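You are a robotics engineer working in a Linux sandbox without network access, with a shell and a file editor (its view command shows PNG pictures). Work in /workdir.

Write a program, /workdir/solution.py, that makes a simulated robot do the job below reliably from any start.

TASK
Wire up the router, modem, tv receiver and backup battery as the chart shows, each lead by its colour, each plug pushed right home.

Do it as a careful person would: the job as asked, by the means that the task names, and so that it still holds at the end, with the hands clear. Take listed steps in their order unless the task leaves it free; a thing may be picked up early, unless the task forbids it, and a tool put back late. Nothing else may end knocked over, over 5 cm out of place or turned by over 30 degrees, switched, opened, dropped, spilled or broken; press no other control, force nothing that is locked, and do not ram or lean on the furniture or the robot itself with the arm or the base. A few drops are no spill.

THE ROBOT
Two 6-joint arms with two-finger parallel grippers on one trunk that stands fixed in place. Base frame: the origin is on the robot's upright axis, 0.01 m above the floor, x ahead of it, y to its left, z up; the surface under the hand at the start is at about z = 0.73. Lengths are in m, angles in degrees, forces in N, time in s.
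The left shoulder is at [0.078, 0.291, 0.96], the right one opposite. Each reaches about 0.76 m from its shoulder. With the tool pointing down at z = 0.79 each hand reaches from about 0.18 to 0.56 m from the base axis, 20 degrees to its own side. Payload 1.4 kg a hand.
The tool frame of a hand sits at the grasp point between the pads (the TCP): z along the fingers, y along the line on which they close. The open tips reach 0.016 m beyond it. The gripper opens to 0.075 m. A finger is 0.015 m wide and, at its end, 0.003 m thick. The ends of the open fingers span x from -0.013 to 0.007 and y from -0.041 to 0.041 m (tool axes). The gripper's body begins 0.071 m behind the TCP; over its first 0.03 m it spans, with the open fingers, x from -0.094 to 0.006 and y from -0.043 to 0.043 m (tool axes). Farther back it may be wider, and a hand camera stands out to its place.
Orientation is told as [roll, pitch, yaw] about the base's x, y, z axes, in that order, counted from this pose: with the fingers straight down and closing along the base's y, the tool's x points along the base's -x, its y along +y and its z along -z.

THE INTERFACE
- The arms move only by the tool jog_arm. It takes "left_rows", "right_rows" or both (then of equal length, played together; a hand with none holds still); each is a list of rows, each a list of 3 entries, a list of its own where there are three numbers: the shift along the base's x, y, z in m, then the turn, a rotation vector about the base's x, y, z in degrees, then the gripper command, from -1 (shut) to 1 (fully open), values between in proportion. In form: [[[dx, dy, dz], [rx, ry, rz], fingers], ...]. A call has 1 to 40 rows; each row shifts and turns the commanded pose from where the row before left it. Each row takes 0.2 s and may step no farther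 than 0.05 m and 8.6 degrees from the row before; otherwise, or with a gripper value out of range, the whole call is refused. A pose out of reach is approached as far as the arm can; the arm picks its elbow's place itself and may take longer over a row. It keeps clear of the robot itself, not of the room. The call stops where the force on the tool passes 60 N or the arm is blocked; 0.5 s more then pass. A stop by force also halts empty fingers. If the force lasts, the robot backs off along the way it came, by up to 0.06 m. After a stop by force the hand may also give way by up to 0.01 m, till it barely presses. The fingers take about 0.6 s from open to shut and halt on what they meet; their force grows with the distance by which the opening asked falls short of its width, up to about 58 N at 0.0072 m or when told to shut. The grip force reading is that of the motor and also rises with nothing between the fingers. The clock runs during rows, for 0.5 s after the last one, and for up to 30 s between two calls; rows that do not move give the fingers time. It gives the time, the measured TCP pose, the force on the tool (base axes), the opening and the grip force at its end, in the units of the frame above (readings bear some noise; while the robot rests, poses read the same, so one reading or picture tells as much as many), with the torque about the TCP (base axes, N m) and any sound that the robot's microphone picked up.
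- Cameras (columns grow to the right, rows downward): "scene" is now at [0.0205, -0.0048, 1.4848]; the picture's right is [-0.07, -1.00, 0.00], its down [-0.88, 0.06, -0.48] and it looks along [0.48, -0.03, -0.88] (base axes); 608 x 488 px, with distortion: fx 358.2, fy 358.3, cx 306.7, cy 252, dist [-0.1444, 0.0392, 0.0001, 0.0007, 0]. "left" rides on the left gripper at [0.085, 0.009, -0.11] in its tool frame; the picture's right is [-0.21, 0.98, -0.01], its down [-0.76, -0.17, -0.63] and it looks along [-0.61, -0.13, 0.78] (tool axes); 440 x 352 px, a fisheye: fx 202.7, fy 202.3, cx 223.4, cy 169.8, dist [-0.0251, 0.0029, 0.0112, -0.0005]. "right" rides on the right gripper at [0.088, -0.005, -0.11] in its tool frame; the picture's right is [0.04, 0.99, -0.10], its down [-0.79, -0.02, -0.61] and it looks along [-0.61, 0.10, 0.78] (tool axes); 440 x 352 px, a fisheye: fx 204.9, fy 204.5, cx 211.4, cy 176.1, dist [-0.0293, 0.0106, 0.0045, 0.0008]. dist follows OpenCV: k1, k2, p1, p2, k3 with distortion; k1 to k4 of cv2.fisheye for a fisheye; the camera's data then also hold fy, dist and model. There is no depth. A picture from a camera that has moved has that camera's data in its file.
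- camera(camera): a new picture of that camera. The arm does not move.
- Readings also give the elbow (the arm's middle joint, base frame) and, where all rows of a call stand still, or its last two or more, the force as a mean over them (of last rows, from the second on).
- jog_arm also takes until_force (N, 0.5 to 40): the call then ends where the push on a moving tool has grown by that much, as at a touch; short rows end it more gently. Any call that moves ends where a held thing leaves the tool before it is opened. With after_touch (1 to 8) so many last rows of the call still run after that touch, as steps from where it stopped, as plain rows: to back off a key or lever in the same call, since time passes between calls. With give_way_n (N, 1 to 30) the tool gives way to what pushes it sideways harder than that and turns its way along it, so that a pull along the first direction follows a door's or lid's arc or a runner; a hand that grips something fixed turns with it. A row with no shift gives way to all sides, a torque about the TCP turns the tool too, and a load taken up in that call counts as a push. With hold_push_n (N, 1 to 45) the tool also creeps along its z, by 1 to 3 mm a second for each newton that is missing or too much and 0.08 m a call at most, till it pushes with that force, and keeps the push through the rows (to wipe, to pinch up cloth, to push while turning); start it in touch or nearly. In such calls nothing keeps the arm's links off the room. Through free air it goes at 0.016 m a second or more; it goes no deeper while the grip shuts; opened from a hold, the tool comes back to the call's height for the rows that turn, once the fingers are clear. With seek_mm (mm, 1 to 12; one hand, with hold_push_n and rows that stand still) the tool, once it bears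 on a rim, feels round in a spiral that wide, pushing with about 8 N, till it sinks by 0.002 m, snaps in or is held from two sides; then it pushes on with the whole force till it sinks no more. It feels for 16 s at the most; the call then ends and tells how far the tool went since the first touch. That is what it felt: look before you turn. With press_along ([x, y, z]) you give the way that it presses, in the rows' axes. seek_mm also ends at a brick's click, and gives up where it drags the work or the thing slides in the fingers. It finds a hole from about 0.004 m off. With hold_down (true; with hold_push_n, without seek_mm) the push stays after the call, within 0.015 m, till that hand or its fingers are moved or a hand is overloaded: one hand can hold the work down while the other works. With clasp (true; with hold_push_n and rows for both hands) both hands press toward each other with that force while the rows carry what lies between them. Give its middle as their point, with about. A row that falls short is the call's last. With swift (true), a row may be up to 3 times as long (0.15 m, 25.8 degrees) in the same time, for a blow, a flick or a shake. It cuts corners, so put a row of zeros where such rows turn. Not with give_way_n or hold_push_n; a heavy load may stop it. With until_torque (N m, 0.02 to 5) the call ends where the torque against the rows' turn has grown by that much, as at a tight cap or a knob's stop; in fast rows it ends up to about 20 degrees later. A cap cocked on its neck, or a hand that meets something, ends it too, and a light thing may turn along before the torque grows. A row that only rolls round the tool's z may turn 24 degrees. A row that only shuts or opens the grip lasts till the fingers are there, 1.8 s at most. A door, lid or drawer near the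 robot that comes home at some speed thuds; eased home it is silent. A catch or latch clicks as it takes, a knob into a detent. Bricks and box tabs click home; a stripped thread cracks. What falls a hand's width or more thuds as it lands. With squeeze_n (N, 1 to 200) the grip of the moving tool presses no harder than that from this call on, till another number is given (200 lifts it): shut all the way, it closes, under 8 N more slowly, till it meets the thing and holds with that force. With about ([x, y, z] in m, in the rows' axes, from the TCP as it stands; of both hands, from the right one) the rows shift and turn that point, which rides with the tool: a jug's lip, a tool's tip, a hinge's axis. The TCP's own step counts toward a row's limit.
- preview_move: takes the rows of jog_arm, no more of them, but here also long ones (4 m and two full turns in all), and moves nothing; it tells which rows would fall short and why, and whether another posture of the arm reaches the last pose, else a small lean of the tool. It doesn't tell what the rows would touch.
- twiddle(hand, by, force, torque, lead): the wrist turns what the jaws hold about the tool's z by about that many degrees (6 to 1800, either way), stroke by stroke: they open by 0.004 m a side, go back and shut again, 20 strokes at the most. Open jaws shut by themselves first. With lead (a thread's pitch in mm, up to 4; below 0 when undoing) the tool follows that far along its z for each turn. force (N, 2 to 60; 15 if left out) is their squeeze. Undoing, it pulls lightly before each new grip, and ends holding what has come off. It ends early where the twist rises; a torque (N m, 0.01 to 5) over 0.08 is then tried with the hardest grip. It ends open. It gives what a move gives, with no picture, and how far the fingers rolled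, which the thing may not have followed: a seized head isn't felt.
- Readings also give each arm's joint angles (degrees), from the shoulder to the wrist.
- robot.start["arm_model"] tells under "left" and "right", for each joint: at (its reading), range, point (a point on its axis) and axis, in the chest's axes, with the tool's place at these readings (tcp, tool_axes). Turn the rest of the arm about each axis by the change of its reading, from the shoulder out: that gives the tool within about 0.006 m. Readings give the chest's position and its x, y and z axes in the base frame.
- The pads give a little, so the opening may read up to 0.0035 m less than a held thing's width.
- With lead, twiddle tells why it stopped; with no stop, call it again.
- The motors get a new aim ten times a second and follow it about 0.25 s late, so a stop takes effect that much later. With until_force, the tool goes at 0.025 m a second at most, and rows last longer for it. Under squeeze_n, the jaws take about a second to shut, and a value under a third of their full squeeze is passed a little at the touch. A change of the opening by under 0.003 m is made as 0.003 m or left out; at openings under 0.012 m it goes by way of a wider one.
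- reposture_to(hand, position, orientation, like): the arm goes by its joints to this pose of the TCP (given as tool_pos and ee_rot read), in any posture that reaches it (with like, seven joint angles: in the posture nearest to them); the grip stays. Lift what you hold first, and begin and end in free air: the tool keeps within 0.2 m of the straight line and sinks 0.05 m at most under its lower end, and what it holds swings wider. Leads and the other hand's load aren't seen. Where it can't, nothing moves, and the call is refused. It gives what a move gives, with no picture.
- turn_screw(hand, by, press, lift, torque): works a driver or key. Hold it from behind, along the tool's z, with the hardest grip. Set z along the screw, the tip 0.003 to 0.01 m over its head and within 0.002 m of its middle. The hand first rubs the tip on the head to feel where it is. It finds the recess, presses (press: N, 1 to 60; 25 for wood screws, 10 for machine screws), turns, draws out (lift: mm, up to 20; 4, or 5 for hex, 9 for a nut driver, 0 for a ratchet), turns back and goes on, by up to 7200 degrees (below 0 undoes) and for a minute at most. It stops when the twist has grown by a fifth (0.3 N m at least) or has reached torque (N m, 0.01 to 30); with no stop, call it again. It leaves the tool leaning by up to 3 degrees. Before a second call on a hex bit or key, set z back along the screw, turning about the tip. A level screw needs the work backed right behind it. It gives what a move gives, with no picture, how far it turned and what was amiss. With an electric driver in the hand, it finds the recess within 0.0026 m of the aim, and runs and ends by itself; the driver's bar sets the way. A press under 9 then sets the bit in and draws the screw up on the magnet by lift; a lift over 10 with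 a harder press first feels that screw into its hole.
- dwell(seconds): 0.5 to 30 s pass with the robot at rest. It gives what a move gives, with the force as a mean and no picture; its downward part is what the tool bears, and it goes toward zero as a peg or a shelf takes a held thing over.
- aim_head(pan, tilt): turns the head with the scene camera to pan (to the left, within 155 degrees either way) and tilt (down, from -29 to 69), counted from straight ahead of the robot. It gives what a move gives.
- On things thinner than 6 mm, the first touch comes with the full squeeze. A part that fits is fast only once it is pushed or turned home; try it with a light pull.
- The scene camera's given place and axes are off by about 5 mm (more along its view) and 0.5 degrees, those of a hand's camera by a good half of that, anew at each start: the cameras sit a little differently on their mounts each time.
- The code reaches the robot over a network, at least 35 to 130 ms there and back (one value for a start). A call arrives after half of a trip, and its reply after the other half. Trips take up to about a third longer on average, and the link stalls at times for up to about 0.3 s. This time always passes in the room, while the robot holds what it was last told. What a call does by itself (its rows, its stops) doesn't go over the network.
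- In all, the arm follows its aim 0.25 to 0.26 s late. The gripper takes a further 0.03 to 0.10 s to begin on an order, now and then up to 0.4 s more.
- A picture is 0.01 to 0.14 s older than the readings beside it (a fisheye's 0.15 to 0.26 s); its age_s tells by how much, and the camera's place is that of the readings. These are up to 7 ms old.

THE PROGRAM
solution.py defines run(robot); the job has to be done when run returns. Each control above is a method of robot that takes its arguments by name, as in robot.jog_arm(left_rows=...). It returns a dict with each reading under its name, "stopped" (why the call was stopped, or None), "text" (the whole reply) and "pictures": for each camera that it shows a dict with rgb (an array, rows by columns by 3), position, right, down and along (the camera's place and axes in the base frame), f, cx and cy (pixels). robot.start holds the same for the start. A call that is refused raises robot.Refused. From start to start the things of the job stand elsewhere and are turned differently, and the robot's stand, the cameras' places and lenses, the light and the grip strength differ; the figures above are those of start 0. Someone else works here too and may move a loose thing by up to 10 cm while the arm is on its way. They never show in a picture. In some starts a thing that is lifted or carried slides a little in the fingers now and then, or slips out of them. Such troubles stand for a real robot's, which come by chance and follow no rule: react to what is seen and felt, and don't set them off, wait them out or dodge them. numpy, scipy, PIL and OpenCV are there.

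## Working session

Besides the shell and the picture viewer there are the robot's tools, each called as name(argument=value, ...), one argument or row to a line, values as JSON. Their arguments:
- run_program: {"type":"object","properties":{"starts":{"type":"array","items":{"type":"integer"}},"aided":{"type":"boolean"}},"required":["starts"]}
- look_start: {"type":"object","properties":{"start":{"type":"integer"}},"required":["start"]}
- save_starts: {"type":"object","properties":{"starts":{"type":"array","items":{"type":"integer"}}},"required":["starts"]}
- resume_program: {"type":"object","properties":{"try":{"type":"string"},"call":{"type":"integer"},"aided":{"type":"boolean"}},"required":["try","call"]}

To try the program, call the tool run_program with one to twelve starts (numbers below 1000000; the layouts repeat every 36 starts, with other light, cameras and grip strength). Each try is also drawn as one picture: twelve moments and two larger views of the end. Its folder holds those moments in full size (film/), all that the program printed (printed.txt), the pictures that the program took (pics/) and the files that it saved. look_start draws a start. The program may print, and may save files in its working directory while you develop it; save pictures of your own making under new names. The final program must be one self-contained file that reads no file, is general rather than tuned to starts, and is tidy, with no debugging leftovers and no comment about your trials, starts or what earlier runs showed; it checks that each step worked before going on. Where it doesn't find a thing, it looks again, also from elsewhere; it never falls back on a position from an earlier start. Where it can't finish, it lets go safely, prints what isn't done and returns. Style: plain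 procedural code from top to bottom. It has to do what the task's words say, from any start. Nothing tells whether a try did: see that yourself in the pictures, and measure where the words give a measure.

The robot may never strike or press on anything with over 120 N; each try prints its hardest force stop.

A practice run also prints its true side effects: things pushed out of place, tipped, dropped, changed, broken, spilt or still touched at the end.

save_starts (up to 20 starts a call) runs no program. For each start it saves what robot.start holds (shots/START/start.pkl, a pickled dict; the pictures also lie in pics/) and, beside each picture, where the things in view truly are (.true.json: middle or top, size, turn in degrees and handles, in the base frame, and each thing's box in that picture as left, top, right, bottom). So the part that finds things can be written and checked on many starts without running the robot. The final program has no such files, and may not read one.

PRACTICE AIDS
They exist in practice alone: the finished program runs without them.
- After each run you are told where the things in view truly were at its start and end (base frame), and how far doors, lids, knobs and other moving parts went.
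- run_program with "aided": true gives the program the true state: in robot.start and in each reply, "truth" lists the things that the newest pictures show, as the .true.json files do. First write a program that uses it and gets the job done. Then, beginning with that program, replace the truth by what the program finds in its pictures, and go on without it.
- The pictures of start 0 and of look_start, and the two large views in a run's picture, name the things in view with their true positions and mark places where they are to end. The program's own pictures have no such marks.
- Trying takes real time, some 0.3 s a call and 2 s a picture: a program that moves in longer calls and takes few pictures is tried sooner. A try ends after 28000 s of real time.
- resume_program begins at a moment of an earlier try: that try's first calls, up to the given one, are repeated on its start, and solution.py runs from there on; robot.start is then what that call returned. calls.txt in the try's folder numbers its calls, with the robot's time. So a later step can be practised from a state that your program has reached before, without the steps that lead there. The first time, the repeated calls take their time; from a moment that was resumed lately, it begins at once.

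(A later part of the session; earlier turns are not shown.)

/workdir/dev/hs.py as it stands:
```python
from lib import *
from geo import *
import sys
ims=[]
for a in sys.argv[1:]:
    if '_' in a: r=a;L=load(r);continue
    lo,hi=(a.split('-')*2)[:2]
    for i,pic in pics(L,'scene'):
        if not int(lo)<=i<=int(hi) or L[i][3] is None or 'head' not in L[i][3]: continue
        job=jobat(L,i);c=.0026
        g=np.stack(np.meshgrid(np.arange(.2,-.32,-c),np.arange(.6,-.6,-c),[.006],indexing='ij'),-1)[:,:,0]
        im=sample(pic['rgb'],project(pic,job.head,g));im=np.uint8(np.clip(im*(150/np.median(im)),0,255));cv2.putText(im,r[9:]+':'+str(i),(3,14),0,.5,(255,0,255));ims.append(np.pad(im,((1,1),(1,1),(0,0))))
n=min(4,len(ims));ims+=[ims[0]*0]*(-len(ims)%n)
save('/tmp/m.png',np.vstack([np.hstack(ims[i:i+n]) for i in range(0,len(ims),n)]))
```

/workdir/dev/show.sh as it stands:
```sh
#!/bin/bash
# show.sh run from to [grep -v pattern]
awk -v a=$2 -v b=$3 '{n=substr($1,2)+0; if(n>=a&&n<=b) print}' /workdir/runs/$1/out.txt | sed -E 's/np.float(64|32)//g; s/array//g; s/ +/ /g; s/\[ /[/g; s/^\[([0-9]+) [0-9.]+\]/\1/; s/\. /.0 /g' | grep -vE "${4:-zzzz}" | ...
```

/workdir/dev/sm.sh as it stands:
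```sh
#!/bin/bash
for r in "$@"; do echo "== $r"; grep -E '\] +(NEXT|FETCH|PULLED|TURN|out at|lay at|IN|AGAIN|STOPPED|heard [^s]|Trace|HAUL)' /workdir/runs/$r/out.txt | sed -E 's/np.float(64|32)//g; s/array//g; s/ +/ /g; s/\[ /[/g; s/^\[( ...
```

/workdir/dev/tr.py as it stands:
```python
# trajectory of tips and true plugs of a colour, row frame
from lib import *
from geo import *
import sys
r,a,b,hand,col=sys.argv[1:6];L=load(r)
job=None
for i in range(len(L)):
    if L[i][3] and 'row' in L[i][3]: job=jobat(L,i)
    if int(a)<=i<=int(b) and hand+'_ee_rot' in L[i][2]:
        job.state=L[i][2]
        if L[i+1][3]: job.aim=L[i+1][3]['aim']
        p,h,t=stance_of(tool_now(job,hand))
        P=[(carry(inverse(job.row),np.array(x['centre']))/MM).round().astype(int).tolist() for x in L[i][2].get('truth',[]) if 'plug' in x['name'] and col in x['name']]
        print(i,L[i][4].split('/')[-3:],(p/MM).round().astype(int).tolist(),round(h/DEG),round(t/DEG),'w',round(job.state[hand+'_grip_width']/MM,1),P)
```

```bash
cd /workdir/dev; export OMP_NUM_THREADS=1; sed -i "s/if int(a)<=i<=int(b):/if int(a)<=i<=int(b) and hand+'_ee_rot' in L[i][2]:/" tr.py; python3 tr.py 048_start70 450 508 right black | sed "s/'//g" | cut -c1-130
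```

```text
451 [move, aim_at, send] [-193, -231, 32] 1 16 w 18.2 [[-276, -202, -147], [-20, -200, 23]]
453 [ease, aim_at, send] [-197, -224, 13] 2 15 w 18.2 [[-276, -202, -147], [-20, -200, 23]]
454 [ease, aim_at, send] [-198, -225, 0] 2 15 w 18.2 [[-276, -202, -147], [-20, -200, 23]]
455 [comb, set_fingers, send] [-198, -225, 1] 2 15 w 14.1 [[-276, -202, -147], [-20, -200, 23]]
456 [ease, aim_at, send] [-194, -232, 1] 3 14 w 12.9 [[-276, -202, -147], [-20, -200, 23]]
457 [ease, aim_at, send] [-191, -240, 1] 5 15 w 12.9 [[-277, -197, -142], [-20, -200, 23]]
458 [ease, aim_at, send] [-188, -254, 1] 6 15 w 12.9 [[-276, -193, -134], [-20, -200, 23]]
459 [ease, aim_at, send] [-186, -260, 1] 8 15 w 12.9 [[-275, -192, -130], [-20, -200, 23]]
460 [ease, aim_at, send] [-181, -278, 1] 9 16 w 12.9 [[-277, -201, -119], [-20, -200, 23]]
461 [ease, aim_at, send] [-181, -287, 1] 11 15 w 12.9 [[-278, -209, -114], [-20, -200, 23]]
462 [ease, aim_at, send] [-180, -296, 1] 12 15 w 12.9 [[-278, -219, -109], [-20, -200, 23]]
463 [ease, aim_at, send] [-178, -307, 1] 13 16 w 12.9 [[-278, -228, -103], [-20, -200, 23]]
464 [ease, aim_at, send] [-172, -323, 1] 15 16 w 12.9 [[-279, -243, -93], [-20, -200, 24]]
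465 [ease, aim_at, send] [-169, -333, 1] 16 17 w 13.3 [[-280, -255, -85], [-20, -200, 24]]
466 [ease, aim_at, send] [-161, -344, 2] 18 18 w 13.3 [[-281, -268, -77], [-20, -201, 24]]
467 [ease, aim_at, send] [-154, -352, 3] 20 19 w 13.3 [[-281, -279, -71], [-20, -201, 24]]
468 [ease, aim_at, send] [-151, -359, 4] 22 19 w 13.3 [[-279, -286, -65], [-20, -201, 24]]
469 [pinch, set_fingers, send] [-151, -359, 4] 22 20 w 3.0 [[-279, -298, -64], [-20, -201, 24]]
470 [ease, aim_at, send] [-147, -355, 31] 23 21 w 3.0 [[-275, -318, -61], [-20, -201, 24]]
471 [move, aim_at, send] [-68, -219, 181] 20 10 w 3.0 [[-133, -232, 42], [-20, -201, 24]]
472 [move, aim_at, send] [-145, -357, 10] 20 16 w 3.0 [[-179, -203, 1], [-20, -201, 24]]
473 [let_go, set_fingers, send] [-146, -358, 9] 20 16 w 19.0 [[-240, -208, 1], [-20, -201, 24]]
474 [move, aim_at, send] [-150, -356, 77] 20 15 w 19.0 [[-274, -364, -54], [-20, -201, 24]]
475 [park, aim_at, send] [-444, -547, 175] -81 16 w 19.0 [[-272, -289, -109], [-20, -201, 24]]
476 [wire_up, head_view, park] [-445, -546, 175] -82 16 w 19.0 [[-272, -289, -109], [-20, -201, 24]]
478 [work_on, find_lead, head_view] [-445, -546, 175] -82 16 w 19.0 [[-272, -289, -109], [-20, -201, 24]]
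480 [work_on, find_lead, head_view] [-445, -546, 175] -82 16 w 19.0 [[-272, -289, -109], [-20, -201, 24]]
482 [work_on, find_lead, head_view] [-445, -546, 175] -82 16 w 19.0 [[-272, -289, -109], [-20, -201, 24]]
484 [move, aim_at, send] [-199, -317, 34] -23 16 w 19.0 [[-273, -288, -113], [-20, -201, 24]]
486 [ease, aim_at, send] [-196, -301, 16] -7 15 w 19.0 [[-278, -278, -123], [-20, -201, 24]]
487 [ease, aim_at, send] [-196, -300, 14] -7 15 w 19.0 [[-279, -275, -123], [-20, -201, 24]]
488 [ease, aim_at, send] [-195, -300, 1] -7 15 w 19.0 [[-285, -265, -125], [-20, -201, 24]]
489 [comb, set_fingers, send] [-195, -300, 1] -6 15 w 15.2 [[-285, -261, -125], [-20, -201, 24]]
490 [ease, aim_at, send] [-196, -302, 1] -5 14 w 12.2 [[-285, -258, -124], [-20, -201, 24]]
491 [ease, aim_at, send] [-196, -303, 2] -3 13 w 11.8 [[-281, -260, -127], [-20, -201, 24]]
492 [ease, aim_at, send] [-190, -314, 2] -1 14 w 12.2 [[-275, -265, -128], [-20, -201, 24]]
493 [ease, aim_at, send] [-187, -316, 1] 2 15 w 12.2 [[-275, -265, -128], [-20, -201, 24]]
494 [ease, aim_at, send] [-187, -319, 2] 4 15 w 12.2 [[-275, -265, -128], [-20, -201, 24]]
495 [ease, aim_at, send] [-184, -327, 1] 6 15 w 11.8 [[-275, -265, -128], [-20, -201, 24]]
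496 [ease, aim_at, send] [-184, -328, 1] 7 14 w 11.8 [[-275, -265, -128], [-20, -201, 24]]
497 [ease, aim_at, send] [-184, -329, 1] 10 15 w 11.8 [[-275, -265, -128], [-20, -201, 24]]
498 [ease, aim_at, send] [-185, -331, 2] 12 15 w 11.8 [[-275, -265, -128], [-20, -201, 24]]
499 [ease, aim_at, send] [-185, -331, 1] 14 15 w 11.4 [[-275, -265, -128], [-20, -201, 24]]
500 [ease, aim_at, send] [-185, -333, 2] 16 15 w 11.4 [[-275, -265, -128], [-20, -201, 24]]
501 [ease, aim_at, send] [-185, -334, 2] 18 15 w 11.4 [[-275, -265, -128], [-20, -201, 24]]
502 [ease, aim_at, send] [-184, -337, 2] 20 15 w 11.4 [[-275, -265, -128], [-20, -201, 24]]
503 [pinch, set_fingers, send] [-181, -347, 1] 20 15 w 0.0 [[-275, -265, -128], [-20, -201, 24]]
504 [ease, aim_at, send] [-178, -349, 29] 20 16 w 0.0 [[-275, -265, -128], [-20, -201, 24]]
505 [let_go, set_fingers, send] [-177, -347, 29] 21 16 w 16.0 [[-275, -265, -128], [-20, -201, 24]]
506 [move, aim_at, send] [-181, -346, 80] 20 15 w 16.0 [[-275, -265, -128], [-20, -201, 24]]
507 [park, aim_at, send] [-444, -544, 173] -82 16 w 16.0 [[-275, -265, -128], [-20, -201, 24]]
508 [wire_up, head_view, park] [-444, -545, 175] -82 16 w 16.0 [[-275, -265, -128], [-20, -201, 24]]
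```

```bash
cd /workdir/dev; grep -c "HAUL True" ../runs/0[34]*/out.txt | grep -v ":0"; ./sm.sh 048_start55 048_start60 048_start68 | cut -c1-200
```

```text
../runs/042_start53/out.txt:1
../runs/048_start70/out.txt:27
== 048_start55

34 green round [-84 20] 81 0.84 L 84 >BATT.9 V 0; lay [-101 -125] from 81 to 0
48 green round [-112 18] 49 0.82 L 32 >ROUT.POWER 1; IN
73 green round [-62 -114] -36 0.83 L 78 >BATT.9 V 0; IN
102 FETCH yellow [-72 -257] 151 0.62 ('right', -3, 15, 0.0); lay [-193 -175] from 215 to 210
114 TURN yellow [-137 -219] 137 ('right', -3, 15, 20); out [-60 -241] -62 h 351 c 2.5
129 yellow net [-142 -172] -149 0.82 L 125 >ROUT.WAN 2; IN
154 yellow net [-138 -14] -169 0.83 L 118 >MODE.LAN 0; lay [-101 -125] from -169 to -30
167 yellow net [-98 -120] -101 0.81 L 118 >MODE.LAN 1; lay [-78 -200] from -96 to -60
180 yellow net [-68 -172] -97 0.84 L 116 >MODE.LAN 2; lay [-78 -250] from -99 to -50
192 yellow net [-76 -250] -83 0.83 L 80 >MODE.LAN 3; IN
221 TURN red [-138 321] -158 ('left', -3, 15, 50); out [-60 335] 71 h 375 c 2.7
234 red flat [-74 242] 59 0.7 L 123 >BATT.5 V 1; lay [-147 -75] from 72 to -80
246 red flat [-136 -154] -76 0.84 L 121 >BATT.5 V 2; IN
279 red round [-46 -52] 32 0.68 L 64 >RECE.POWER 0; lay [-101 125] from -56 to 80
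291 red round [-74 198] 121 0.79 L 76 >RECE.POWER 1; lay [-101 250] from 121 to 80
303 red round [-72 148] 110 0.81 L 70 >RECE.POWER 2; lay [-101 300] from 110 to 90
315 red round [-60 166] 104 0.8 L 77 >RECE.POWER 3; OOR; OOR; OOR; OOR; OOR; OOR; OOR; OOR; OOR; OOR; OOR; OOR; OOR; OOR; OOR; OOR; OOR; OOR; OOR; OOR; OOR; OOR; OOR; OOR; OOR; OOR; OOR; OOR; OOR; OOR
472 red round [2 272] -4 0.78 L 88 >RECE.POWER 4
472 HAUL False ('left', 0.26, ((1.987443030048694), ([-0.19, -0.25, 0 ]), (-1.745329251994; heard pop; AGAIN BATTERY 5 V False True
491 TURN red [-87 32] 66 ('left', 0, 15, 100); out [-60 540] 69 h 400 c 2.7
505 red round [-112 392] 135 0.81 L 117 >RECE.POWER 6; IN
537 red flat [-44 438] -31 0.84 L 29 >BATT.5 V 0; lay [-124 150] from 23 to -80
549 red flat [-132 90] -137 0.83 L 69 >BATT.5 V 1; IN
582 TURN black [-194 -435] 173 ('right', -3, 15, 50); out [-60 -365] -58 h 275 c 2.3
596 black round [-70 -278] -59 0.86 L 81 >BATT.12 V 1; IN
625 black round [-94 -304] -56 0.86 L 73 >MODE.POWER 0; IN
656 TURN blue [-89 481] 123 ('left', -3, 15, 40)
661 TURN blue [-90 481] 124 ('left', -3, 15, 60)
666 TURN blue [-90 481] 124 ('left', -3, 15, 40)
671 TURN blue [-90 481] 124 ('left', -3, 15, 40); out [-60 256] 57 h 267 c 3.0
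684 TURN blue [-86 196] 63 ('left', -3, 15, 60); out [-60 258] 53 h 283 c 2.8
697 blue net [-82 166] 56 0.73 L 38 >ROUT.LAN 5
706 blue net [-104 148] -160 0.64 L 49 >RECE.LAN 6; lay [-147 200] from 53 to 70
718 blue net [-60 242] 50 0.76 L 39 >ROUT.LAN 7; lay [-78 75] from 56 to 70
732 blue net [-36 140] 60 0.76 L 39 >ROUT.LAN 8; lay [-78 200] from 56 to 50
747 TURN blue [-73 172] 36 ('left', -3, 15, 100); out [-60 307] 45 h 315 c 2.9
760 blue net [-78 178] 60 0.8 L 82 >ROUT.LAN 10; lay [-101 -25] from 58 to -100
772 blue net [-100 -24] -58 0.81 L 81 >ROUT.LAN 11; IN
806 blue net [-52 198] 59 0.84 L 73 >RECE.LAN 0; IN
== 048_start60

34 TURN green [-114 -8] 122 ('right', -3, 15, 50); out [-60 -81] -45 h 275 c 1.9
50 green round [-78 -48] -59 0.74 L 84 >BATT.9 V 1; IN
76 green round [-48 -26] 27 0.73 L 77 >ROUT.POWER 0; IN
99 TURN yellow [-87 -211] 167 ('right', 0, 15, 60); out [-60 -55] 71 h 383 c 2.0
113 yellow net [-86 -128] 95 0.77 L 124 >ROUT.WAN 1; lay [-147 -125] from 79 to 80
127 yellow net [-62 -172] 67 0.75 L 62 >MODE.LAN 2; IN
151 yellow net [-146 -138] 72 0.73 L 24 >ROUT.WAN 0; lay [-101 100] from 70 to 60
165 yellow net [-96 100] 89 0.76 L 117 >ROUT.WAN 1; lay [-124 125] from 82 to 70
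177 yellow net [-122 116] 93 0.77 L 117 >ROUT.WAN 2; lay [-101 75] from 108 to 30
190 yellow net [-108 70] 74 0.77 L 117 >ROUT.WAN 3; lay [-101 -25] from 50 to -10
203 yellow net [-112 -22] 38 0.75 L 28 >ROUT.WAN 4
203 HAUL False ('right', 0.08, ((0.5946646701933214), ([-0.17, -0.5 , 0 ]), (-1.7453292519
217 yellow net [-164 -420] 119 0.73 L 110 >ROUT.WAN 5; lay [-101 -150] from 108 to 90
231 yellow net [-102 -140] 66 0.76 L 56 >ROUT.WAN 6; lay [-147 75] from 68 to 100
243 yellow net [-140 72] 90 0.78 L 122 >ROUT.WAN 7; lay [-101 150] from 92 to 100
256 yellow net [-88 138] 74 0.77 L 120 >ROUT.WAN 8; heard pop; PULLED MODEM LAN True
269 TURN yellow [-70 -66] 7 ('left', 0, 15, 190)
281 yellow net [-98 126] 65 0.79 L 119 >ROUT.WAN 10; lay [-124 50] from 63 to 0
293 yellow net [-50 -256] -47 0.79 L 43 >MODE.LAN 11; IN
344 yellow net [-132 52] 51 0.76 L 25 >ROUT.WAN 0; lay [-101 75] from 44 to 30
357 yellow net [-102 70] 48 0.76 L 117 >ROUT.WAN 1; lay [-124 100] from 35 to 40
370 yellow net [-126 94] 50 0.76 L 118 >ROUT.WAN 2; lay [-101 125] from 57 to 30
382 yellow net [-102 122] 58 0.77 L 119 >ROUT.WAN 3; lay [-78 100] from 49 to 20
395 yellow net [-80 102] 47 0.77 L 119 >ROUT.WAN 4
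395 HAUL False ('right', 0.26, ((1.241862221389918), ([-0.17, -0.5 , 0 ]), (1.047197551196
408 yellow net [-72 -424] 99 0.75 L 43 >ROUT.WAN 5
413 yellow net [-118 -402] 90 0.76 L 114 >ROUT.WAN 6; IN
438 TURN red [-180 299] -177 ('left', -3, 15, 20); out [-64 80] -63 h 351 c 1.9
452 red round [-84 146] -61 0.75 L 121 >RECE.POWER 1; IN
478 red flat [-158 180] -79 0.79 L 112 >BATT.5 V 0; IN
511 TURN black [-71 -413] 179 ('right', -3, 15, 50); out [-60 -202] -44 h 275 c 1.8
525 black round [-94 -164] -43 0.7 L 80 >MODE.POWER 1; IN
551 black round [-50 -128] 18 0.66 L 73 >BATT.12 V 0; IN
579 FETCH blue [47 454] -140 0.67 ('left', -3, 15, 0.0); lay [-193 350] from 200 to 200
592 blue net [-190 348] -142 0.79 L 82 >ROUT.LAN 1; lay [-101 325] from -142 to -90
604 blue net [-96 326] -93 0.76 L 81 >ROUT.LAN 2; IN
629 blue net [-32 296] 32 0.79 L 74 >RECE.LAN 0; lay [-78 325] from 38 to 60
644 blue net [-70 326] 55 0.79 L 74 >RECE.LAN 1; IN
== 048_start68

34 TURN green [-143 -62] 145 ('right', -3, 15, 40); out [-60 -57] -48 h 267 c 1.8
47 green round [-78 6] -175 0.71 L 86 >BATT.9 V 1; lay [-78 -50] from -173 to -40
59 green round [-82 -38] 137 0.77 L 82 >ROUT.POWER 2; IN
94 green round [-52 -4] -43 0.78 L 76 >BATT.9 V 0; IN
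123 TURN red [-159 335] 175 ('left', -3, 15, 40); out [-60 305] 72 h 367 c 2.2
137 red flat [-80 222] 54 0.77 L 101 >RECE.POWER 1; lay [-101 275] from 56 to 80
149 red round [-98 272] 72 0.79 L 122 >RECE.POWER 2; IN
178 red flat [-40 262] 58 0.63 L 113 >BATT.5 V 0; lay [-147 -50] from 68 to -60
190 red flat [-124 2] 29 0.83 L 99 >BATT.5 V 1; lay [-101 75] from 15 to 10
203 red flat [-118 70] 25 0.79 L 94 >BATT.5 V 2; lay [-101 125] from 25 to 10
218 red flat [-122 118] 20 0.81 L 87 >BATT.5 V 3; lay [-78 100] from 24 to -20
231 red flat [-100 118] -96 0.8 L 40 >BATT.5 V 4
231 HAUL False ('left', 0.18, ((0.6829150950802523), ([-0.17, 0.5 , 0 ]), (-1.396263401595
245 red flat [-110 300] -159 0.79 L 110 >BATT.5 V 5; lay [-78 -150] from -152 to -70
257 red flat [-78 -144] -112 0.79 L 114 >BATT.5 V 6; IN
285 TURN yellow [-173 -317] 159 ('right', -3, 15, 50); out [-60 -72] 67 h 375 c 1.7
300 yellow net [-104 -148] 70 0.68 L 124 >MODE.LAN 1; lay [-101 -400] from 84 to -70
312 yellow net [-70 -422] -34 0.8 L 39 >MODE.LAN 2; IN
335 yellow net [-114 -138] 36 0.76 L 108 >ROUT.WAN 0; lay [-124 -100] from 38 to 60
348 yellow net [-120 -102] 55 0.77 L 44 >ROUT.WAN 1; IN
371 FETCH black [68 -457] 172 0.68 ('right', -3, 15, 0.0); lay [-170 -400] from 167 to 170
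385 TURN black [-87 -470] -133 ('right', -3, 15, 50); out [-60 -225] -62 h 275 c 2.0
398 black round [-84 -162] -63 0.73 L 78 >MODE.POWER 2; IN
431 black round [-48 -144] -2 0.77 L 73 >BATT.12 V 0; IN
459 FETCH blue [24 429] -150 0.64 ('left', -3, 15, 0.0); lay [-147 350] from 211 to 210
472 blue net [-148 348] -119 0.81 L 80 >ROUT.LAN 1; lay [-101 325] from -123 to -90
487 blue net [-96 326] -94 0.79 L 81 >ROUT.LAN 2; IN
511 blue net [-34 294] 36 0.8 L 75 >RECE.LAN 0; lay [-78 325] from 36 to 60
525 blue net [-76 324] 58 0.81 L 74 >RECE.LAN 1; IN
```

```bash
cd /workdir/dev; cat src/60_insert.py
```

```text
# ---------------------------------------------------------------- plugging in

# How hard the nose is held against a box while it feels for the socket, and the arm's stiffness there in N/m.
LIGHT_PUSH = np.array([3.0, 0, 0])
SPRING = np.array([0, 200, 450])

# The spots to try, in mm from the socket's middle toward the hand's own side and upward, and whether to feel round from there.
AIMS = [(0.6, -0.3, False), (3, -0.5, False), (-1.8, 0, False), (1.5, -3, False), (0.6, 2.5, False), (0.6, 0, True)]

# The pushes that start a plug in its socket and those that take it home: newtons, and degrees of pitch and yaw to rock it by.
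STARTING_PUSHES = [(6, 0, 0), (10, 0, 0), (13, -4, 0), (15, 0, 3), (16, 3, 0), (17, 0, -3), (18, -3, 0)]
FIRM_PUSHES = [(10, 0, 0), (15, 0, 0), (18, -2, 0), (20, 0, 0), (21, 2, 0), (22, 0, 2), (23, -1, -2), (24, -3, 0),
               (25, 1, 0), (25, 4, 0), (26, 6, 0), (25, -7, 0), (27, 4, 2), (28, 2, -2), (28, -9, 0), (30, -1, 0), (30, 3, 0)]

# How far the wrist's aim may lead it; the depth that a nose seems to have on the box's front, and a level plug's height when pushed.
WRIST_LEAD, SEEMING_DEPTH, SEEMING_HEIGHT = 27 * DEG, 5.5 * MM, -1 * MM


def nose_at(job, grip, back=0.0):
    """Where the held plug's nose is, or a point so far back on its axis, from the socket's mouth."""
    return carry(inverse(grip.mouth) @ tool_now(job, grip.hand) @ grip.nose, [-back, 0, 0])


def with_nose_at(grip, offset, axes=np.eye(3)):
    """The tool's pose with the nose at this offset from the socket's mouth."""
    return grip.mouth @ make_pose(offset, axes) @ inverse(grip.nose)


def sight_socket(job, grip, socket):
    """Notes where the socket's mouth lies by the arm's own reckoning, from a picture by the hand's camera."""
    seen = place_hand(job, grip.hand, look(job, grip.hand))
    grip.mouth = make_pose(socket.place)
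    if seen is not None:
        grip.mouth = tool_now(job, grip.hand) @ inverse(seen) @ grip.mouth
    note("    sight", seen is not None and step_between(make_pose(socket.place), grip.mouth) / U6, "nose", nose_at(job, grip) / MM, dev_plug(job, grip.hand))  # DEV


def press(job, grip, force, rows=3):
    """Lets the nose press with a force, from where the joints stand."""
    joints = joints_now(job, grip.hand)
    goal = joints + job.bias[grip.hand] + lead_for(job, grip.hand, joints, force, grip.nose[:3, 3])
    aim_at(job, grip.hand, *np.linspace(joints_for(grip.hand, job.aim[grip.hand]), goal, rows + 1)[1:])


def push(job, grip, force, pitch, yaw):
    """Lets the nose press with a force, the plug leaning by so many degrees. Where the wrist is too weak, the hand bears down too."""
    goal = with_nose_at(grip, nose_at(job, grip) + [3 * MM, 0, 0], rot_z(yaw * DEG) @ rot_y(pitch * DEG))
    joints = joints_to_read(job, grip.hand, goal)
    lead, relief = (lead_for(job, grip.hand, joints, part, grip.nose[:3, 3]) for part in (force, [0, 0, -1]))
    most = min(WRIST_LEAD, joints[3] - JOINT_RANGE[3, 0] - 2 * DEG)
    lead += relief * np.clip((-lead[3] - most) / relief[3], 0, grip.bears)
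    ease(job, grip.hand, goal, lead * min(1, most / abs(lead[3])), stride=0.012)
    note("      push", round(force[0]), round(pitch), yaw, (step_between(grip.mouth, tool_now(job, grip.hand) @ grip.nose) / U6).round(1), round(abs(lag_of(job, grip.hand)).max() / DEG), dev_plug(job, grip.hand))  # DEV


def has_sunk(job, grip):
    return nose_at(job, grip)[0] > grip.sunk or "snap" in job.sounds


def has_strayed(job, grip):
    return np.linalg.norm(nose_at(job, grip)[1:]) > 14 * MM or held_width(job, grip.hand) < 8


def touch_front(job, grip, spot):
    """Sets the nose lightly on a spot of the socket's mouth, and notes from what depth on it will count as sunk."""
    job.sounds = job.sounds.replace("snap", "")
    aim = spot.copy()
    for _ in range(3):
        settle(job, grip.hand, with_nose_at(grip, aim - [8 * MM, 0, 0]), 2 * MM, 3)
        settle(job, grip.hand, with_nose_at(grip, aim - [2 * MM, 0, 0]), 1 * MM, 1)
        ease(job, grip.hand, with_nose_at(grip, aim + [5 * MM, 0, 0]), stride=0.003)
        note("    touch", (nose_at(job, grip) / MM).round(1))  # DEV
        off = nose_at(job, grip) * [0, 1, 1] - spot
        if abs(off[1]) < 1.3 * MM and abs(off[2]) < 2.6 * MM or "snap" in job.sounds:
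            break
        aim -= 0.6 * off
    press(job, grip, LIGHT_PUSH)
    note("    light", (nose_at(job, grip) / MM).round(1))  # DEV
    grip.sunk = max(nose_at(job, grip)[0] + 2.5 * MM, 3.5 * MM)


def find_front(job, grip, spot):
    """Touches the box's front. A plug that meets it late lay with its rear lifted by its lead, and is held nose down."""
    touch_front(job, grip, spot)
    late = nose_at(job, grip)[0] - SEEMING_DEPTH
    if late > 3.5 * MM and "snap" not in job.sounds:
        grip.nose = grip.nose @ make_pose([-late, 0, -0.15 * late], rot_y(min(1.1 * late / MM, 10) * DEG))
        touch_front(job, grip, spot)


def feel_for_socket(job, grip):
    """Slides the nose to and fro over the box's front, line by line, till it sinks or is held; tells where, or else the middle."""
    nose, span = nose_at(job, grip), 2.5 * MM
    drag, way = np.array([0, 1.5, 2.2]), np.array([0, np.sign(nose[1]), -np.sign(nose[2])])
    for _ in range(30):
        way[1] = -way[1]
        if nose[2] * way[2] > span:
            way[2], span = -way[2], span + 1.5 * MM
        wanted = np.array([0, way[1] * (1.3 * MM + 0.4 * span) - nose[1], way[2] * 1.1 * MM])
        press(job, grip, LIGHT_PUSH + way * drag + SPRING * wanted)
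        moved = nose_at(job, grip) - nose
        nose = nose + moved
        note("      feel", (nose / MM).round(1), (way * drag)[1:].round(1))  # DEV
        if has_sunk(job, grip) or drag[1] > 3.8 and abs(moved[1]) < 1.2 * MM:
            return nose
        if span > 8 * MM or has_strayed(job, grip):
            break
        drag = np.clip(drag + 0.8 * SPRING * (wanted - moved) * way, 0.3, 7)
    return np.zeros(3)


def start_plug(job, grip, toward):
    """Pushes the nose on and toward a spot, ever harder and rocking it; tells whether it sank in."""
    for force, pitch, yaw in STARTING_PUSHES:
        if has_sunk(job, grip) or has_strayed(job, grip):
            break
        aside = np.clip(0.12 * (toward - nose_at(job, grip))[1:] / MM, -0.35, 0.35)
        push(job, grip, force * np.r_[1, aside], pitch, yaw)
    return has_sunk(job, grip) and not has_strayed(job, grip)


def push_home(job, grip, socket):
    """Pushes the plug on till it is heard to snap in, and notes how it sits. It may tip in the fingers, so they keep its rear level."""
    lever = grip.nose[:3, 0] @ (grip.nose[:3, 3] - tips_in_tool(0)[:3, 3])
    level = SEEMING_HEIGHT + 0.4 * (nose_at(job, grip)[2] - SEEMING_HEIGHT)
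    for force, pitch, yaw in FIRM_PUSHES:
        if force > globals().get("DEVMAX", 99) and grip.bears < 5: break  # DEV
        if "snap" in job.sounds or has_strayed(job, grip):
            break
        tipped, sagging = (np.clip((level - nose_at(job, grip, back)[2]) / lever, -7 * DEG, 7 * DEG) for back in (0, lever))
        push(job, grip, [force, 0, force * sagging], pitch + tipped / DEG, yaw)
    press(job, grip, [1, 0, 0], 4)
    press(job, grip, [0, 0, 0], 1)
    note("    rest", (nose_at(job, grip) / MM).round(1), dev_plug(job, grip.hand))  # DEV
    socket.filled = "snap" in job.sounds or not has_strayed(job, grip) and abs(nose_at(job, grip)[1]) < 6 * MM
    return "snap" in job.sounds


def back_off(job, grip, pulls=(0, 4, 8)):
    """Draws the nose straight back from the box, pulling ever harder; tells whether it came free."""
    press(job, grip, [1, 0, 0])
    for force in pulls:
        nose = nose_at(job, grip)
        goal = with_nose_at(grip, [nose[0] - 4 * MM if force else -8 * MM, *nose[1:]])
        ease(job, grip.hand, goal, lead_for(job, grip.hand, joints_now(job, grip.hand), [-force, 0, 0], grip.nose[:3, 3]))
        note("      pull", force, (nose_at(job, grip) / MM).round(1), dev_plug(job, grip.hand))  # DEV
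        if nose_at(job, grip)[0] < -2 * MM:
            return True
        if force > 8 and room_at(job, true_pose(job, grip.hand, job.aim[grip.hand]), []) < 0.015:
            break
    press(job, grip, [0, 0, 0])
    return False


def nose_from(job, held, kind):
    """The pose in the tool's frame of a plug's nose, from that of the spot under its middle."""
    _, height, length = PLUGS[kind][:3]
    return held @ make_pose(np.array([HALF_BODY + length, 0, height / 2]) * job.size * MM)


def leave_socket(job, hand):
    set_fingers(job, hand, 0.03)
    move(job, hand, shifted(tool_now(job, hand), [-0.008, 0, 0.025]), raised(shifted(tool_now(job, hand), [-0.025, 0, 0])))


def plug_in(job, end, grip):
    """Brings the held plug to its socket and pushes it home; if it doesn't go in, it stays in the hand."""
    hand, socket = grip.hand, end.socket
    grip.nose, grip.mouth, grip.bears = nose_from(job, grip.held, end.kind), make_pose(socket.place), 2.5
    before = with_nose_at(grip, [-14 * MM, 0, 0])
    arrived = travel(job, hand, before, by=round_the_front(job, hand, before))
    for outward, higher, feeling in AIMS:
        if not arrived or abs(held_width(job, hand) - PLUGS[end.kind][0]) > 2:
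            break
        spot = np.array([0, outward * SIDE[hand], higher]) * MM
        sight_socket(job, grip, socket)
        find_front(job, grip, spot)
        if start_plug(job, grip, feel_for_socket(job, grip) if feeling else spot):
            socket.home = push_home(job, grip, socket)
        if socket.filled:
            note("  IN", socket.home, socket.name, end.colour, end.kind, hand, "off", (nose_at(job, grip) / MM - [PLUGS[end.kind][2] * job.size, 0, 0]).round(1))  # DEV
            leave_socket(job, hand)
            break
        back_off(job, grip)
    return socket.filled


def grip_seated(job, socket, hand):
    """Takes the plug in a socket by its whole length, and notes whether there is one."""
    spare = leeway(job, hand, tool_for(socket.place - [0.02, 0, 0.015], 0, TILT)) - WRIST_LEAD
    held = tips_in_tool(TILT + np.clip(spare, 0, 9 * DEG)) @ make_pose([7 * MM, 0, 9 * MM])
    grip = SimpleNamespace(hand=hand, nose=nose_from(job, held, socket.kind), mouth=make_pose(socket.place), bears=10)
    home = np.array([PLUGS[socket.kind][2] * job.size * MM, 0, 0])
    job.opening[hand] = 0.028
    travel(job, hand, with_nose_at(grip, home + [-6 * MM, 0, 29 * MM]))
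    sight_socket(job, grip, socket)
    settle(job, hand, with_nose_at(grip, home), 1.5 * MM, 3)
    set_fingers(job, hand, 0, 3, squeeze_n=PLUG_SQUEEZE)
    socket.filled = held_width(job, hand) > 9
    return grip


def push_again(job, socket):
    """Pushes the plug in a socket home; tells whether it was gone or snapped in."""
    grip = grip_seated(job, socket, socket.hands[socket.pushes % len(socket.hands)])
    socket.pushes += 1
    job.sounds = job.sounds.replace("snap", "")
    changed = not socket.filled or push_home(job, grip, socket)
    socket.home = socket.filled and (socket.home or changed)
    note("  AGAIN", socket.name, socket.filled, changed)  # DEV
    leave_socket(job, grip.hand)
    return changed


def pull_out(job, socket):
    """Draws the plug straight out of a socket and lays it on the table in front."""
    grip = grip_seated(job, socket, socket.hands[0])
    if socket.filled and back_off(job, grip, range(5, 26, 2)):
        move(job, grip.hand, *(tool_for([x, socket.place[1], z], 0, TILT) for x, z in ((-0.08, 0.04), (-0.07, 0.003))))
        socket.filled, job.sounds = False, job.sounds.replace("pop", "", 1)
    socket.home &= socket.filled
    note("  PULLED", socket.name, not socket.filled)  # DEV
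    leave_socket(job, grip.hand)


def mend(job, colour, place):
    """Pushes again on plugs that have not snapped in. For each one heard to pop, goes over the sockets, nearest first, till it is found."""
    for socket in sorted(filled(job), key=lambda socket: (socket.colour != colour, abs(socket.place[1] - place[1]))):
        while socket.filled and not socket.home and socket.pushes < 4:
            push_again(job, socket)
        if "pop" in job.sounds and push_again(job, socket):
            job.sounds = job.sounds.replace("pop", "", 1)
    job.sounds = ""
```

```bash
cd /workdir/dev; W=210 ./show.sh 048_start55 315 360 | cut -c1-210 | head -60; grep -i "force" ../runs/048_start55/out.txt | head -3
```

```text
315 NEXT red round [-60.0 166.] 104 0.8 L 77 to TV RECEIVER POWER 3
315 grip ('left', 'FINAL -28')
317 see round [-60.8 166.8] 106 score 0.92 crowd 0.03
320 down: floor 0.2 miss [3.81 0.55 0.01] F[1.2 1.4 -6.6] w36.8 T[0.341, 0.293, 0.751] 31.0 89
322 down: floor 0.3 miss [2.82 0.65 0.01] F[1.0 1.4 -6.1] w36.8 T[0.341, 0.293, 0.751] 31.0 89
323 shut: width 12.6 ahead 11.3 z -0.0 F[1.5 1.4 -6.5] w11.6 T[0.34, 0.296, 0.75] 8.0 90
326 sight [0.59 0.71 1.42 0.13 -0.22 0.09] nose [-14.64 -1.63 2.94] F[5.2 0.2 -10.5] w11.3 T[0.342, 0.393, 0.776] -70.0 91
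329 touch [-2.2 -0.3 -3.6]
333 touch [-2.6 0.4 -2.6]
334 light [-2.3 0.4 -2.5]
335 push 6 0 0 [-2.9 -0.2 -3.4 -0.3 0.5 -0.1] 10 F[10.6 0.4 -7.5] w11.3 T[0.353, 0.399, 0.771] -72.0 90
336 push 10 0 0 [-3.1 0.3 -3.7 -0.2 0.7 0.1] 17 F[15.2 0.7 -6.2] w11.0 T[0.353, 0.399, 0.771] -72.0 90
337 push 13 -4 0 [-3.7 0.1 -3.7 -0.4 -3.5 -0.0 ] 21 F[20.1 0.4 -7.5] w11.0 T[0.353, 0.399, 0.769] -69.0 94
338 push 15 0 3 [-3.6 -1.2 -4.4 -0.7 -0.3 3.1] 22 F[16.4 1.1 -0.1] w11.0 T[0.354, 0.398, 0.77] -69.0 91
339 push 16 3 0 [-3.9 1.2 -3.5 0.3 2.9 0.6] 25 F[18.4 2.9 -1.7] w11.0 T[0.353, 0.399, 0.772] -74.0 88
340 push 17 0 -3 [-3.8 -1.7 -3.5 -0.7 0.8 -3.3] 28 F[22.4 -0.9 -4.0 ] w11.0 T[0.353, 0.401, 0.771] -76.0 90
341 push 18 -3 0 [-3.6 1.5 -3.8 0.7 -2.3 0.5] 28 F[23.4 4.0 -6.0 ] w11.0 T[0.353, 0.4, 0.77] -70.0 94
343 pull 0 [-9.1 2.9 -3.1] F[-1.3 0.1 2.8] w11.0 T[0.347, 0.398, 0.77] -73.0 91
344 sight [0.39 0.28 0.41 0.1 -0.07 -0.0 ] nose [-9.06 3.25 -2.34] F[-1.3 0.1 2.8] w11.0 T[0.347, 0.398, 0.77] -73.0 91
349 touch [-2.5 1.7 -3.4]
352 touch [-2.1 3.3 -2.2]
353 light [-2.4 3.4 -2.9]
354 push 6 0 0 [-2.6 2.1 -3.9 -0.2 0.6 -0.2] 11 F[11.1 -0.5 -8.1] w11.0 T[0.353, 0.401, 0.769] -75.0 91
355 push 10 0 0 [-3.3 2.7 -4.2 -0.0 0.7 0.3] 17 F[16.1 1.0 -8.3] w11.0 T[0.353, 0.401, 0.769] -74.0 91
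356 push 13 -4 0 [-3.6 1.6 -4.6 -0.3 -3.5 -0.2] 21 F[20.4 0.4 -8.2] w11.0 T[0.353, 0.401, 0.768] -71.0 95
357 push 15 0 3 [-3.5 2.4 -5.3 0.3 0.3 3.2] 23 F[17.6 2.2 -1.6] w11.0 T[0.353, 0.401, 0.768] -71.0 91
358 push 16 3 0 [-4.0 3.1 -5.3 -0.2 3.2 0.2] 25 F[18.8 1.1 -2.3] w11.0 T[0.353, 0.402, 0.769] -77.0 88
359 push 17 0 -3 [-3.6 2.1 -5.3 -0.4 1.1 -3.1] 29 F[23.6 -0.3 -6.1] w11.0 T[0.352, 0.403, 0.768] -78.0 90
360 push 18 -3 0 [-3.7 3.1 -6.1 -0.0 -2.0 0.1] 28 F[25.1 1.7 -8.3] w11.0 T[0.353, 0.402, 0.767] -72.0 94
[467 805.1]     STOPPED left stopped in row 3 (left hand): the force on the tool passed its limit at 70 N (the readings are from after the stop); the commanded pose is now the measured one {}
```

```bash
cd /workdir/dev; export OMP_NUM_THREADS=1; rm -f /tmp/m.png; python3 hs.py 048_start55 315 472 048_start60 151 177 203 269 344 357 382 048_start68 190 203 218; W=100 ./show.sh 048_start60 344 395 'down|laid|shut' | head -40
```

```text
344 NEXT yellow network [-132.0 52.] 51 0.76 L 25 to ROUTER WAN 0
344 grip ('right', 'FINAL 0')
346 see network [-129.0 58.8] 44 score 0.83 crowd 0.0
351 lay at [-101.0 75.] from 44 to 30
357 NEXT yellow network [-102.0 70.] 48 0.76 L 117 to ROUTER WAN 1
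357 grip ('right', 'FINAL 0')
359 see network [-97.5 76.8] 35 score 0.84 crowd 0.05
364 lay at [-124.0 100.] from 35 to 40
370 NEXT yellow network [-126.0 94.] 50 0.76 L 118 to ROUTER WAN 2
370 grip ('right', 'FINAL 0')
372 see network [-123.0 100.] 57 score 0.81 crowd 0.0
376 lay at [-101.0 125.] from 57 to 30
382 NEXT yellow network [-102.0 122.] 58 0.77 L 119 to ROUTER WAN 3
382 grip ('right', 'FINAL -0')
384 see network [-100.5 128.8] 49 score 0.86 crowd 0.01
389 lay at [-78.0 100.] from 49 to 20
395 NEXT yellow network [-80.0 102.] 47 0.77 L 119 to ROUTER WAN 4
395 HAUL False ('right', 0.26, ((1.241862221389918), ([-0.17, -0.5 , 0.0 ]), (1.0471975511965976)))
```

View /tmp/m.png

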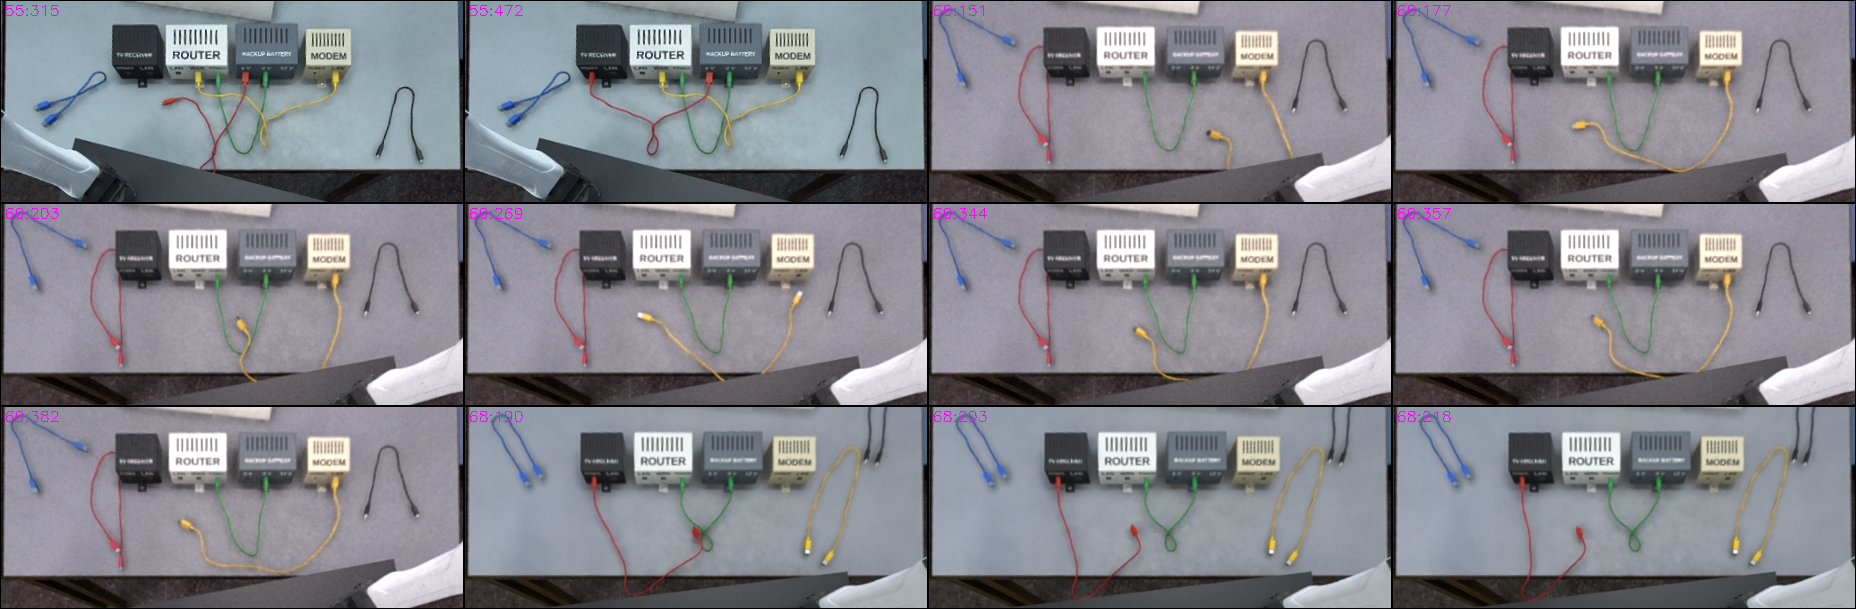

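```bash
cd /workdir/dev; grep -E "shut|see |grip \(" ../runs/048_start60/out.txt | awk -F'[][ ]+' '$2>=151 && $2<=420' | sed -E 's/ +/ /g; s/F\[[^]]*\]//; s/^\[([0-9]+) [0-9.]+\]/\1/; s/T\[[-0-9.]+, [-0-9.]+,/T[/' | cut -c1-80 | paste -sd' ' | sed 's/ [0-9]* grip/\ngrip/g' | cut -c1-190; echo; grep -E "shut|see |grip \(" ../runs/048_start68/out.txt | awk -F'[][ ]+' '$2>=178 && $2<=270' | sed -E 's/ +/ /g; s/F\[[^]]*\]//; s/^\[([0-9]+) [0-9.]+\]/\1/; s/T\[[-0-9.]+, [-0-9.]+,/T[/' | cut -c1-80 | paste -sd' ' | sed 's/ [0-9]* grip/\ngrip/g' | cut -c1-190; grep -n "PLUGS =" -B3 -A3 src/*.py | cut -c1-220
```

```text
151 grip ('right', 'FINAL -0') 153 see network [-142.2 -129.7] 50 score 0.8 crowd 0.08
grip ('right', (0, 0, 0.0, np.float64(1.4))) 155 see network [-147.5 -138.7] 70 score 0.86 crowd 0.03 158 shut: width 17.3 ahead 4.4 z -0.8  w15.1 T[ 0.751] -30.0 90
grip ('right', 'FINAL -0') 167 see network [-95.3 108.3] 82 score 0.81 crowd 0.03 170 shut: width 18.7 ahead 11.0 z -0.2  w16.4 T[ 0.751] -17.0 90
grip ('right', 'FINAL -0') 179 see network [-125.8 128.7] 108 score 0.8 crowd 0.06 183 shut: width 18.7 ahead 11.5 z 0.5  w16.4 T[ 0.751] 8.0 90
grip ('right', 'FINAL -0') 192 see network [-103.5 81.3] 50 score 0.83 crowd 0.1 196 shut: width 18.1 ahead 7.7 z 0.1  w15.9 T[ 0.751] -54.0 91 205 see lead [-179.6 -34.2] -31 score 1.0 crow
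grip ('right', (-3, -18, 0.0, np.float64(0.9))) 219 see network [-162.5 -414.7] 110 score 0.79 crowd 0.07
grip ('right', (-3, 15, 0.0, np.float64(0.4))) 221 see network [-160.2 -420. ] 108 score 0.78 crowd 0.14 224 shut: width 18.7 ahead 2.9 z 1.0  w16.4 T[ 0.751] -171.0 90
grip ('right', 'FINAL -0') 233 see network [-102. -137.7] 68 score 0.8 crowd 0.0 236 shut: width 12.2 ahead 12.7 z -0.8  w10.4 T[ 0.749] 155.0 90
grip ('right', 'FINAL -0') 245 see network [-142.2 79.5] 92 score 0.8 crowd 0.0 249 shut: width 12.2 ahead 8.1 z 0.4  w10.4 T[ 0.749] 69.0 91 271 see lead [-177.3 46.9] 55 score 1.0 crowd 0.
grip ('right', 'FINAL -0') 283 see network [-97.3 130.5] 63 score 0.84 crowd 0.0 286 shut: width 16.1 ahead 8.3 z 0.3  w14.0 T[ 0.749] -37.0 90
grip ('right', 'FINAL 0') 295 see network [ -50.8 -256. ] -43 score 0.88 crowd 0.0 298 shut: width 14.1 ahead 12.2 z -1.0  w12.2 T[ 0.748] -143.0 90
grip ('right', 'FINAL 0') 346 see network [-129. 58.8] 44 score 0.83 crowd 0.0 350 shut: width 12.2 ahead 8.6 z 0.9  w10.4 T[ 0.749] -173.0 91
grip ('right', 'FINAL 0') 359 see network [-97.5 76.8] 35 score 0.84 crowd 0.05 363 shut: width 12.5 ahead 8.7 z 0.5  w10.7 T[ 0.749] 104.0 90
grip ('right', 'FINAL 0') 372 see network [-123. 100.] 57 score 0.81 crowd 0.0 375 shut: width 16.1 ahead 10.3 z 0.3  w14.0 T[ 0.751] -43.0 90
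grip ('right', 'FINAL -0') 384 see network [-100.5 128.8] 49 score 0.86 crowd 0.01 388 shut: width 12.5 ahead 8.7 z 0.4  w10.7 T[ 0.75] 77.0 88 397 see lead [-213.5 -68.9] 77 score 1.0 crowd
grip ('right', (-3, 15, 0.0, np.float64(3.0))) 410 see network [ -85.5 -442. ] 89 score 0.2 crowd 0.18
grip ('right', (-3, 15, 0.0, np.float64(2.2))) 415 see network [-116.5 -405.7] 83 score 0.87 crowd 0.14
grip ('right', 'FINAL -20') 417 see network [-116.5 -394.5] 87 score 0.73 crowd 0.1 420 shut: width 14.5 ahead 6.4 z 3.5  w12.5 T[ 0.751] 137.0 85

178 grip ('right', (0, 15, 0.09, np.float64(3.5))) 180 see lead [-97.2 195.4] 68 score 0.97 crowd 0.02 183 shut: width 4.0 ahead 4.0 z 0.7  w2.9 T[ 0.742] -57.0 90
grip ('left', (0, 15, 0.0, np.float64(2.3))) 192 see flat [-118. 5.8] 15 score 0.82 crowd 0.25 196 shut: width 10.1 ahead 9.7 z 1.8  w8.6 T[ 0.75] -169.0 68
grip ('right', 'FINAL 0') 205 see flat [-104.5 80.5] 25 score 0.71 crowd 0.03 211 shut: width 10.1 ahead 11.2 z 0.7  w8.6 T[ 0.75] -160.0 68
grip ('right', 'FINAL 0') 220 see flat [-108.5 127. ] 24 score 0.73 crowd 0.0 224 shut: width 9.8 ahead 6.7 z 1.2  w8.3 T[ 0.75] -160.0 68 233 see lead [-218.1 195.8] 2 score 0.98 crowd 0.0 
grip ('right', (3, 33, 0.0, np.float64(0.5))) 247 see flat [-101.8 306. ] -152 score 0.82 crowd 0.15 250 shut: width 17.5 ahead 1.2 z 1.1  w15.6 T[ 0.746] 114.0 88
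grip ('right', 'FINAL 28') 259 see flat [ -77.2 -147. ] -105 score 0.84 crowd 0.03 262 shut: width 16.5 ahead 11.8 z -0.3  w14.6 T[ 0.742] 180.0 89
src/40_plugs.py-2-
src/40_plugs.py-3-# A plug's frame lies in the middle of its body, x toward the metal nose. Millimetres at size 1:
src/40_plugs.py-4-# the body's width and height, then the nose's length, width and height.
src/40_plugs.py:5:PLUGS = {"round": (12, 12, 9.5, 5.5, 5.5), "network": (14.2, 12, 14, 12, 8.3), "flat": (16, 10, 10, 12.3, 4.5)}
src/40_plugs.py-6-HALF_BODY, LEAD_WIDTH = 13, 4
src/40_plugs.py-7-HALF_LEADS = {"short": 0.21, "long": 0.31}
src/40_plugs.py-8-TRACE_STEP, VIEW_HEIGHT = 5 * MM, 6 * MM
```

```bash
cd /workdir/dev; W=130 ./show.sh 048_start55 361 472 'push|STOPPED.*reach|feel' | head -50; W=130 ./show.sh 048_start55 420 472 'STOPPED.*reach' | awk 'NR%4==0' | head -20
```

```text
362 pull 0 [-5.9 6.6 -4.6] F[-2.4 0.1 4.7] w11.0 T[0.349, 0.402, 0.768] -74.0 92
363 sight [0.7 0.12 0.33 0.02 -0.13 -0.06] nose [-6.36 6.64 -4.58] F[-2.4 0.1 4.7] w11.0 T[0.349, 0.402, 0.768] -74.0 92
366 touch [-3.2 -1.3 -4.6]
369 touch [-1.3 -1.9 -0.6]
370 light [-1.2 -2.6 -0.5]
379 pull 0 [4.0 0.6 -0.0 ] F[-10.2 -0.1 17.1] w11.0 T[0.36, 0.398, 0.771] -73.0 93
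380 pull 4 [3.5 1.1 0.1] F[-7.1 0.0 6.9] w11.0 T[0.36, 0.399, 0.772] -75.0 91
381 pull 8 [1.8 1.1 -0.8] F[0.0 0.0 0.] w11.0 T[0.36, 0.399, 0.772] -75.0 91
383 sight [-1.2 0.85 -0.36 -0.0 0.29 -0.0 ] nose [3.76 0.25 -0.0 ] F[1.9 -0.0 -3.0 ] w11.0 T[0.36, 0.399, 0.772] -75.0 91
388 touch [4.2 0.9 -0.1]
393 touch [4.3 1.3 -0.7]
394 light [4.5 -0.0 -0.3]
403 pull 0 [4.5 0.7 0.6] F[0.0 0.0 0.] w11.0 T[0.36, 0.398, 0.772] -73.0 92
404 pull 4 [4.5 0.7 0.5] F[0.0 0.0 0.] w11.0 T[0.36, 0.398, 0.772] -73.0 92
405 pull 8 [4.5 0.7 0.5] F[0.0 0.0 0.] w11.0 T[0.36, 0.398, 0.772] -73.0 92
407 sight [-0.35 1.0 -0.13 0.22 0.28 0.08] nose [3.57 0.3 0.16] F[0.9 -0.2 -2.3] w11.0 T[0.36, 0.398, 0.772] -73.0 92
412 touch [3.2 -1.3 0.7]
417 touch [2.6 0.4 1.0 ]
418 light [3.3 0.1 1.6]
427 pull 0 [2.4 0.0 6.6] F[0.0 0.0 0.] w11.0 T[0.36, 0.398, 0.775] -83.0 81
428 pull 4 [2.5 -0.1 6.7] F[0.0 0.0 0.] w11.0 T[0.36, 0.398, 0.775] -84.0 81
429 pull 8 [2.5 -0.1 6.7] F[0.0 0.0 0.] w11.0 T[0.36, 0.398, 0.776] -84.0 81
431 sight [-0.72 1.01 0.24 0.21 0.27 -0.01] nose [3.1 -0.07 6.21] F[1.3 -0.1 -2.7] w11.0 T[0.36, 0.398, 0.776] -84.0 81
436 touch [3.8 -0.0 4.8]
441 touch [3.3 0.8 2.0 ]
442 light [3.2 -0.4 2.6]
463 pull 0 [3.1 -2.1 3.5] F[0.0 0.0 0.] w10.7 T[0.359, 0.398, 0.774] -80.0 85
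464 pull 4 [3.1 -2.1 3.5] F[0.0 0.0 0.] w10.7 T[0.359, 0.398, 0.774] -80.0 85
465 pull 8 [3.1 -2.1 3.5] F[0.0 0.0 0.] w10.7 T[0.359, 0.398, 0.774] -80.0 85
466 lay at [-101.0 250.] from 106 to 90
467 STOPPED left stopped in row 3 (left hand): the force on the tool passed its limit at 70 N (the readings are from after the sto
467 laid F[0.0 0.0 0.] w10.7 T[0.359, 0.398, 0.777] -90.0 76
472 NEXT red round [2.0 272.] -4 0.78 L 88 to TV RECEIVER POWER 4
472 HAUL False ('left', 0.26, ((1.987443030048694), ([-0.19, -0.25, 0.0 ]), (-1.7453292519943295)))
423 push 16 3 0 [2.3 -0.9 4.2 -0.1 2.2 1.7] 16 F[14.7 3.8 -8.3] w11.0 T[0.36, 0.398, 0.776] -83.0 81
428 pull 4 [2.5 -0.1 6.7] F[0.0 0.0 0.] w11.0 T[0.36, 0.398, 0.775] -84.0 81
441 touch [3.3 0.8 2.0 ]
445 feel [3.4 0.6 2.2] [1.7 -3.0 ]
449 feel [3.4 -0.0 2.0 ] [2.2 -4.4]
453 feel [3.4 -2.2 1.3] [3.3 -5.7]
457 push 13 -4 0 [2.0 -1.9 2.0 0.5 -3.0 -0.1] 18 F[19.7 1.0 -12.8] w10.7 T[0.359, 0.398, 0.773] -76.0 89
461 push 18 -3 0 [1.6 -2.0 3.6 0.7 -2.1 0.3] 22 F[23.7 3.4 -15.1] w10.7 T[0.359, 0.398, 0.774] -80.0 85
466 lay at [-101.0 250.] from 106 to 90
472 HAUL False ('left', 0.26, ((1.987443030048694), ([-0.19, -0.25, 0.0 ]), (-1.7453292519943295)))
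```

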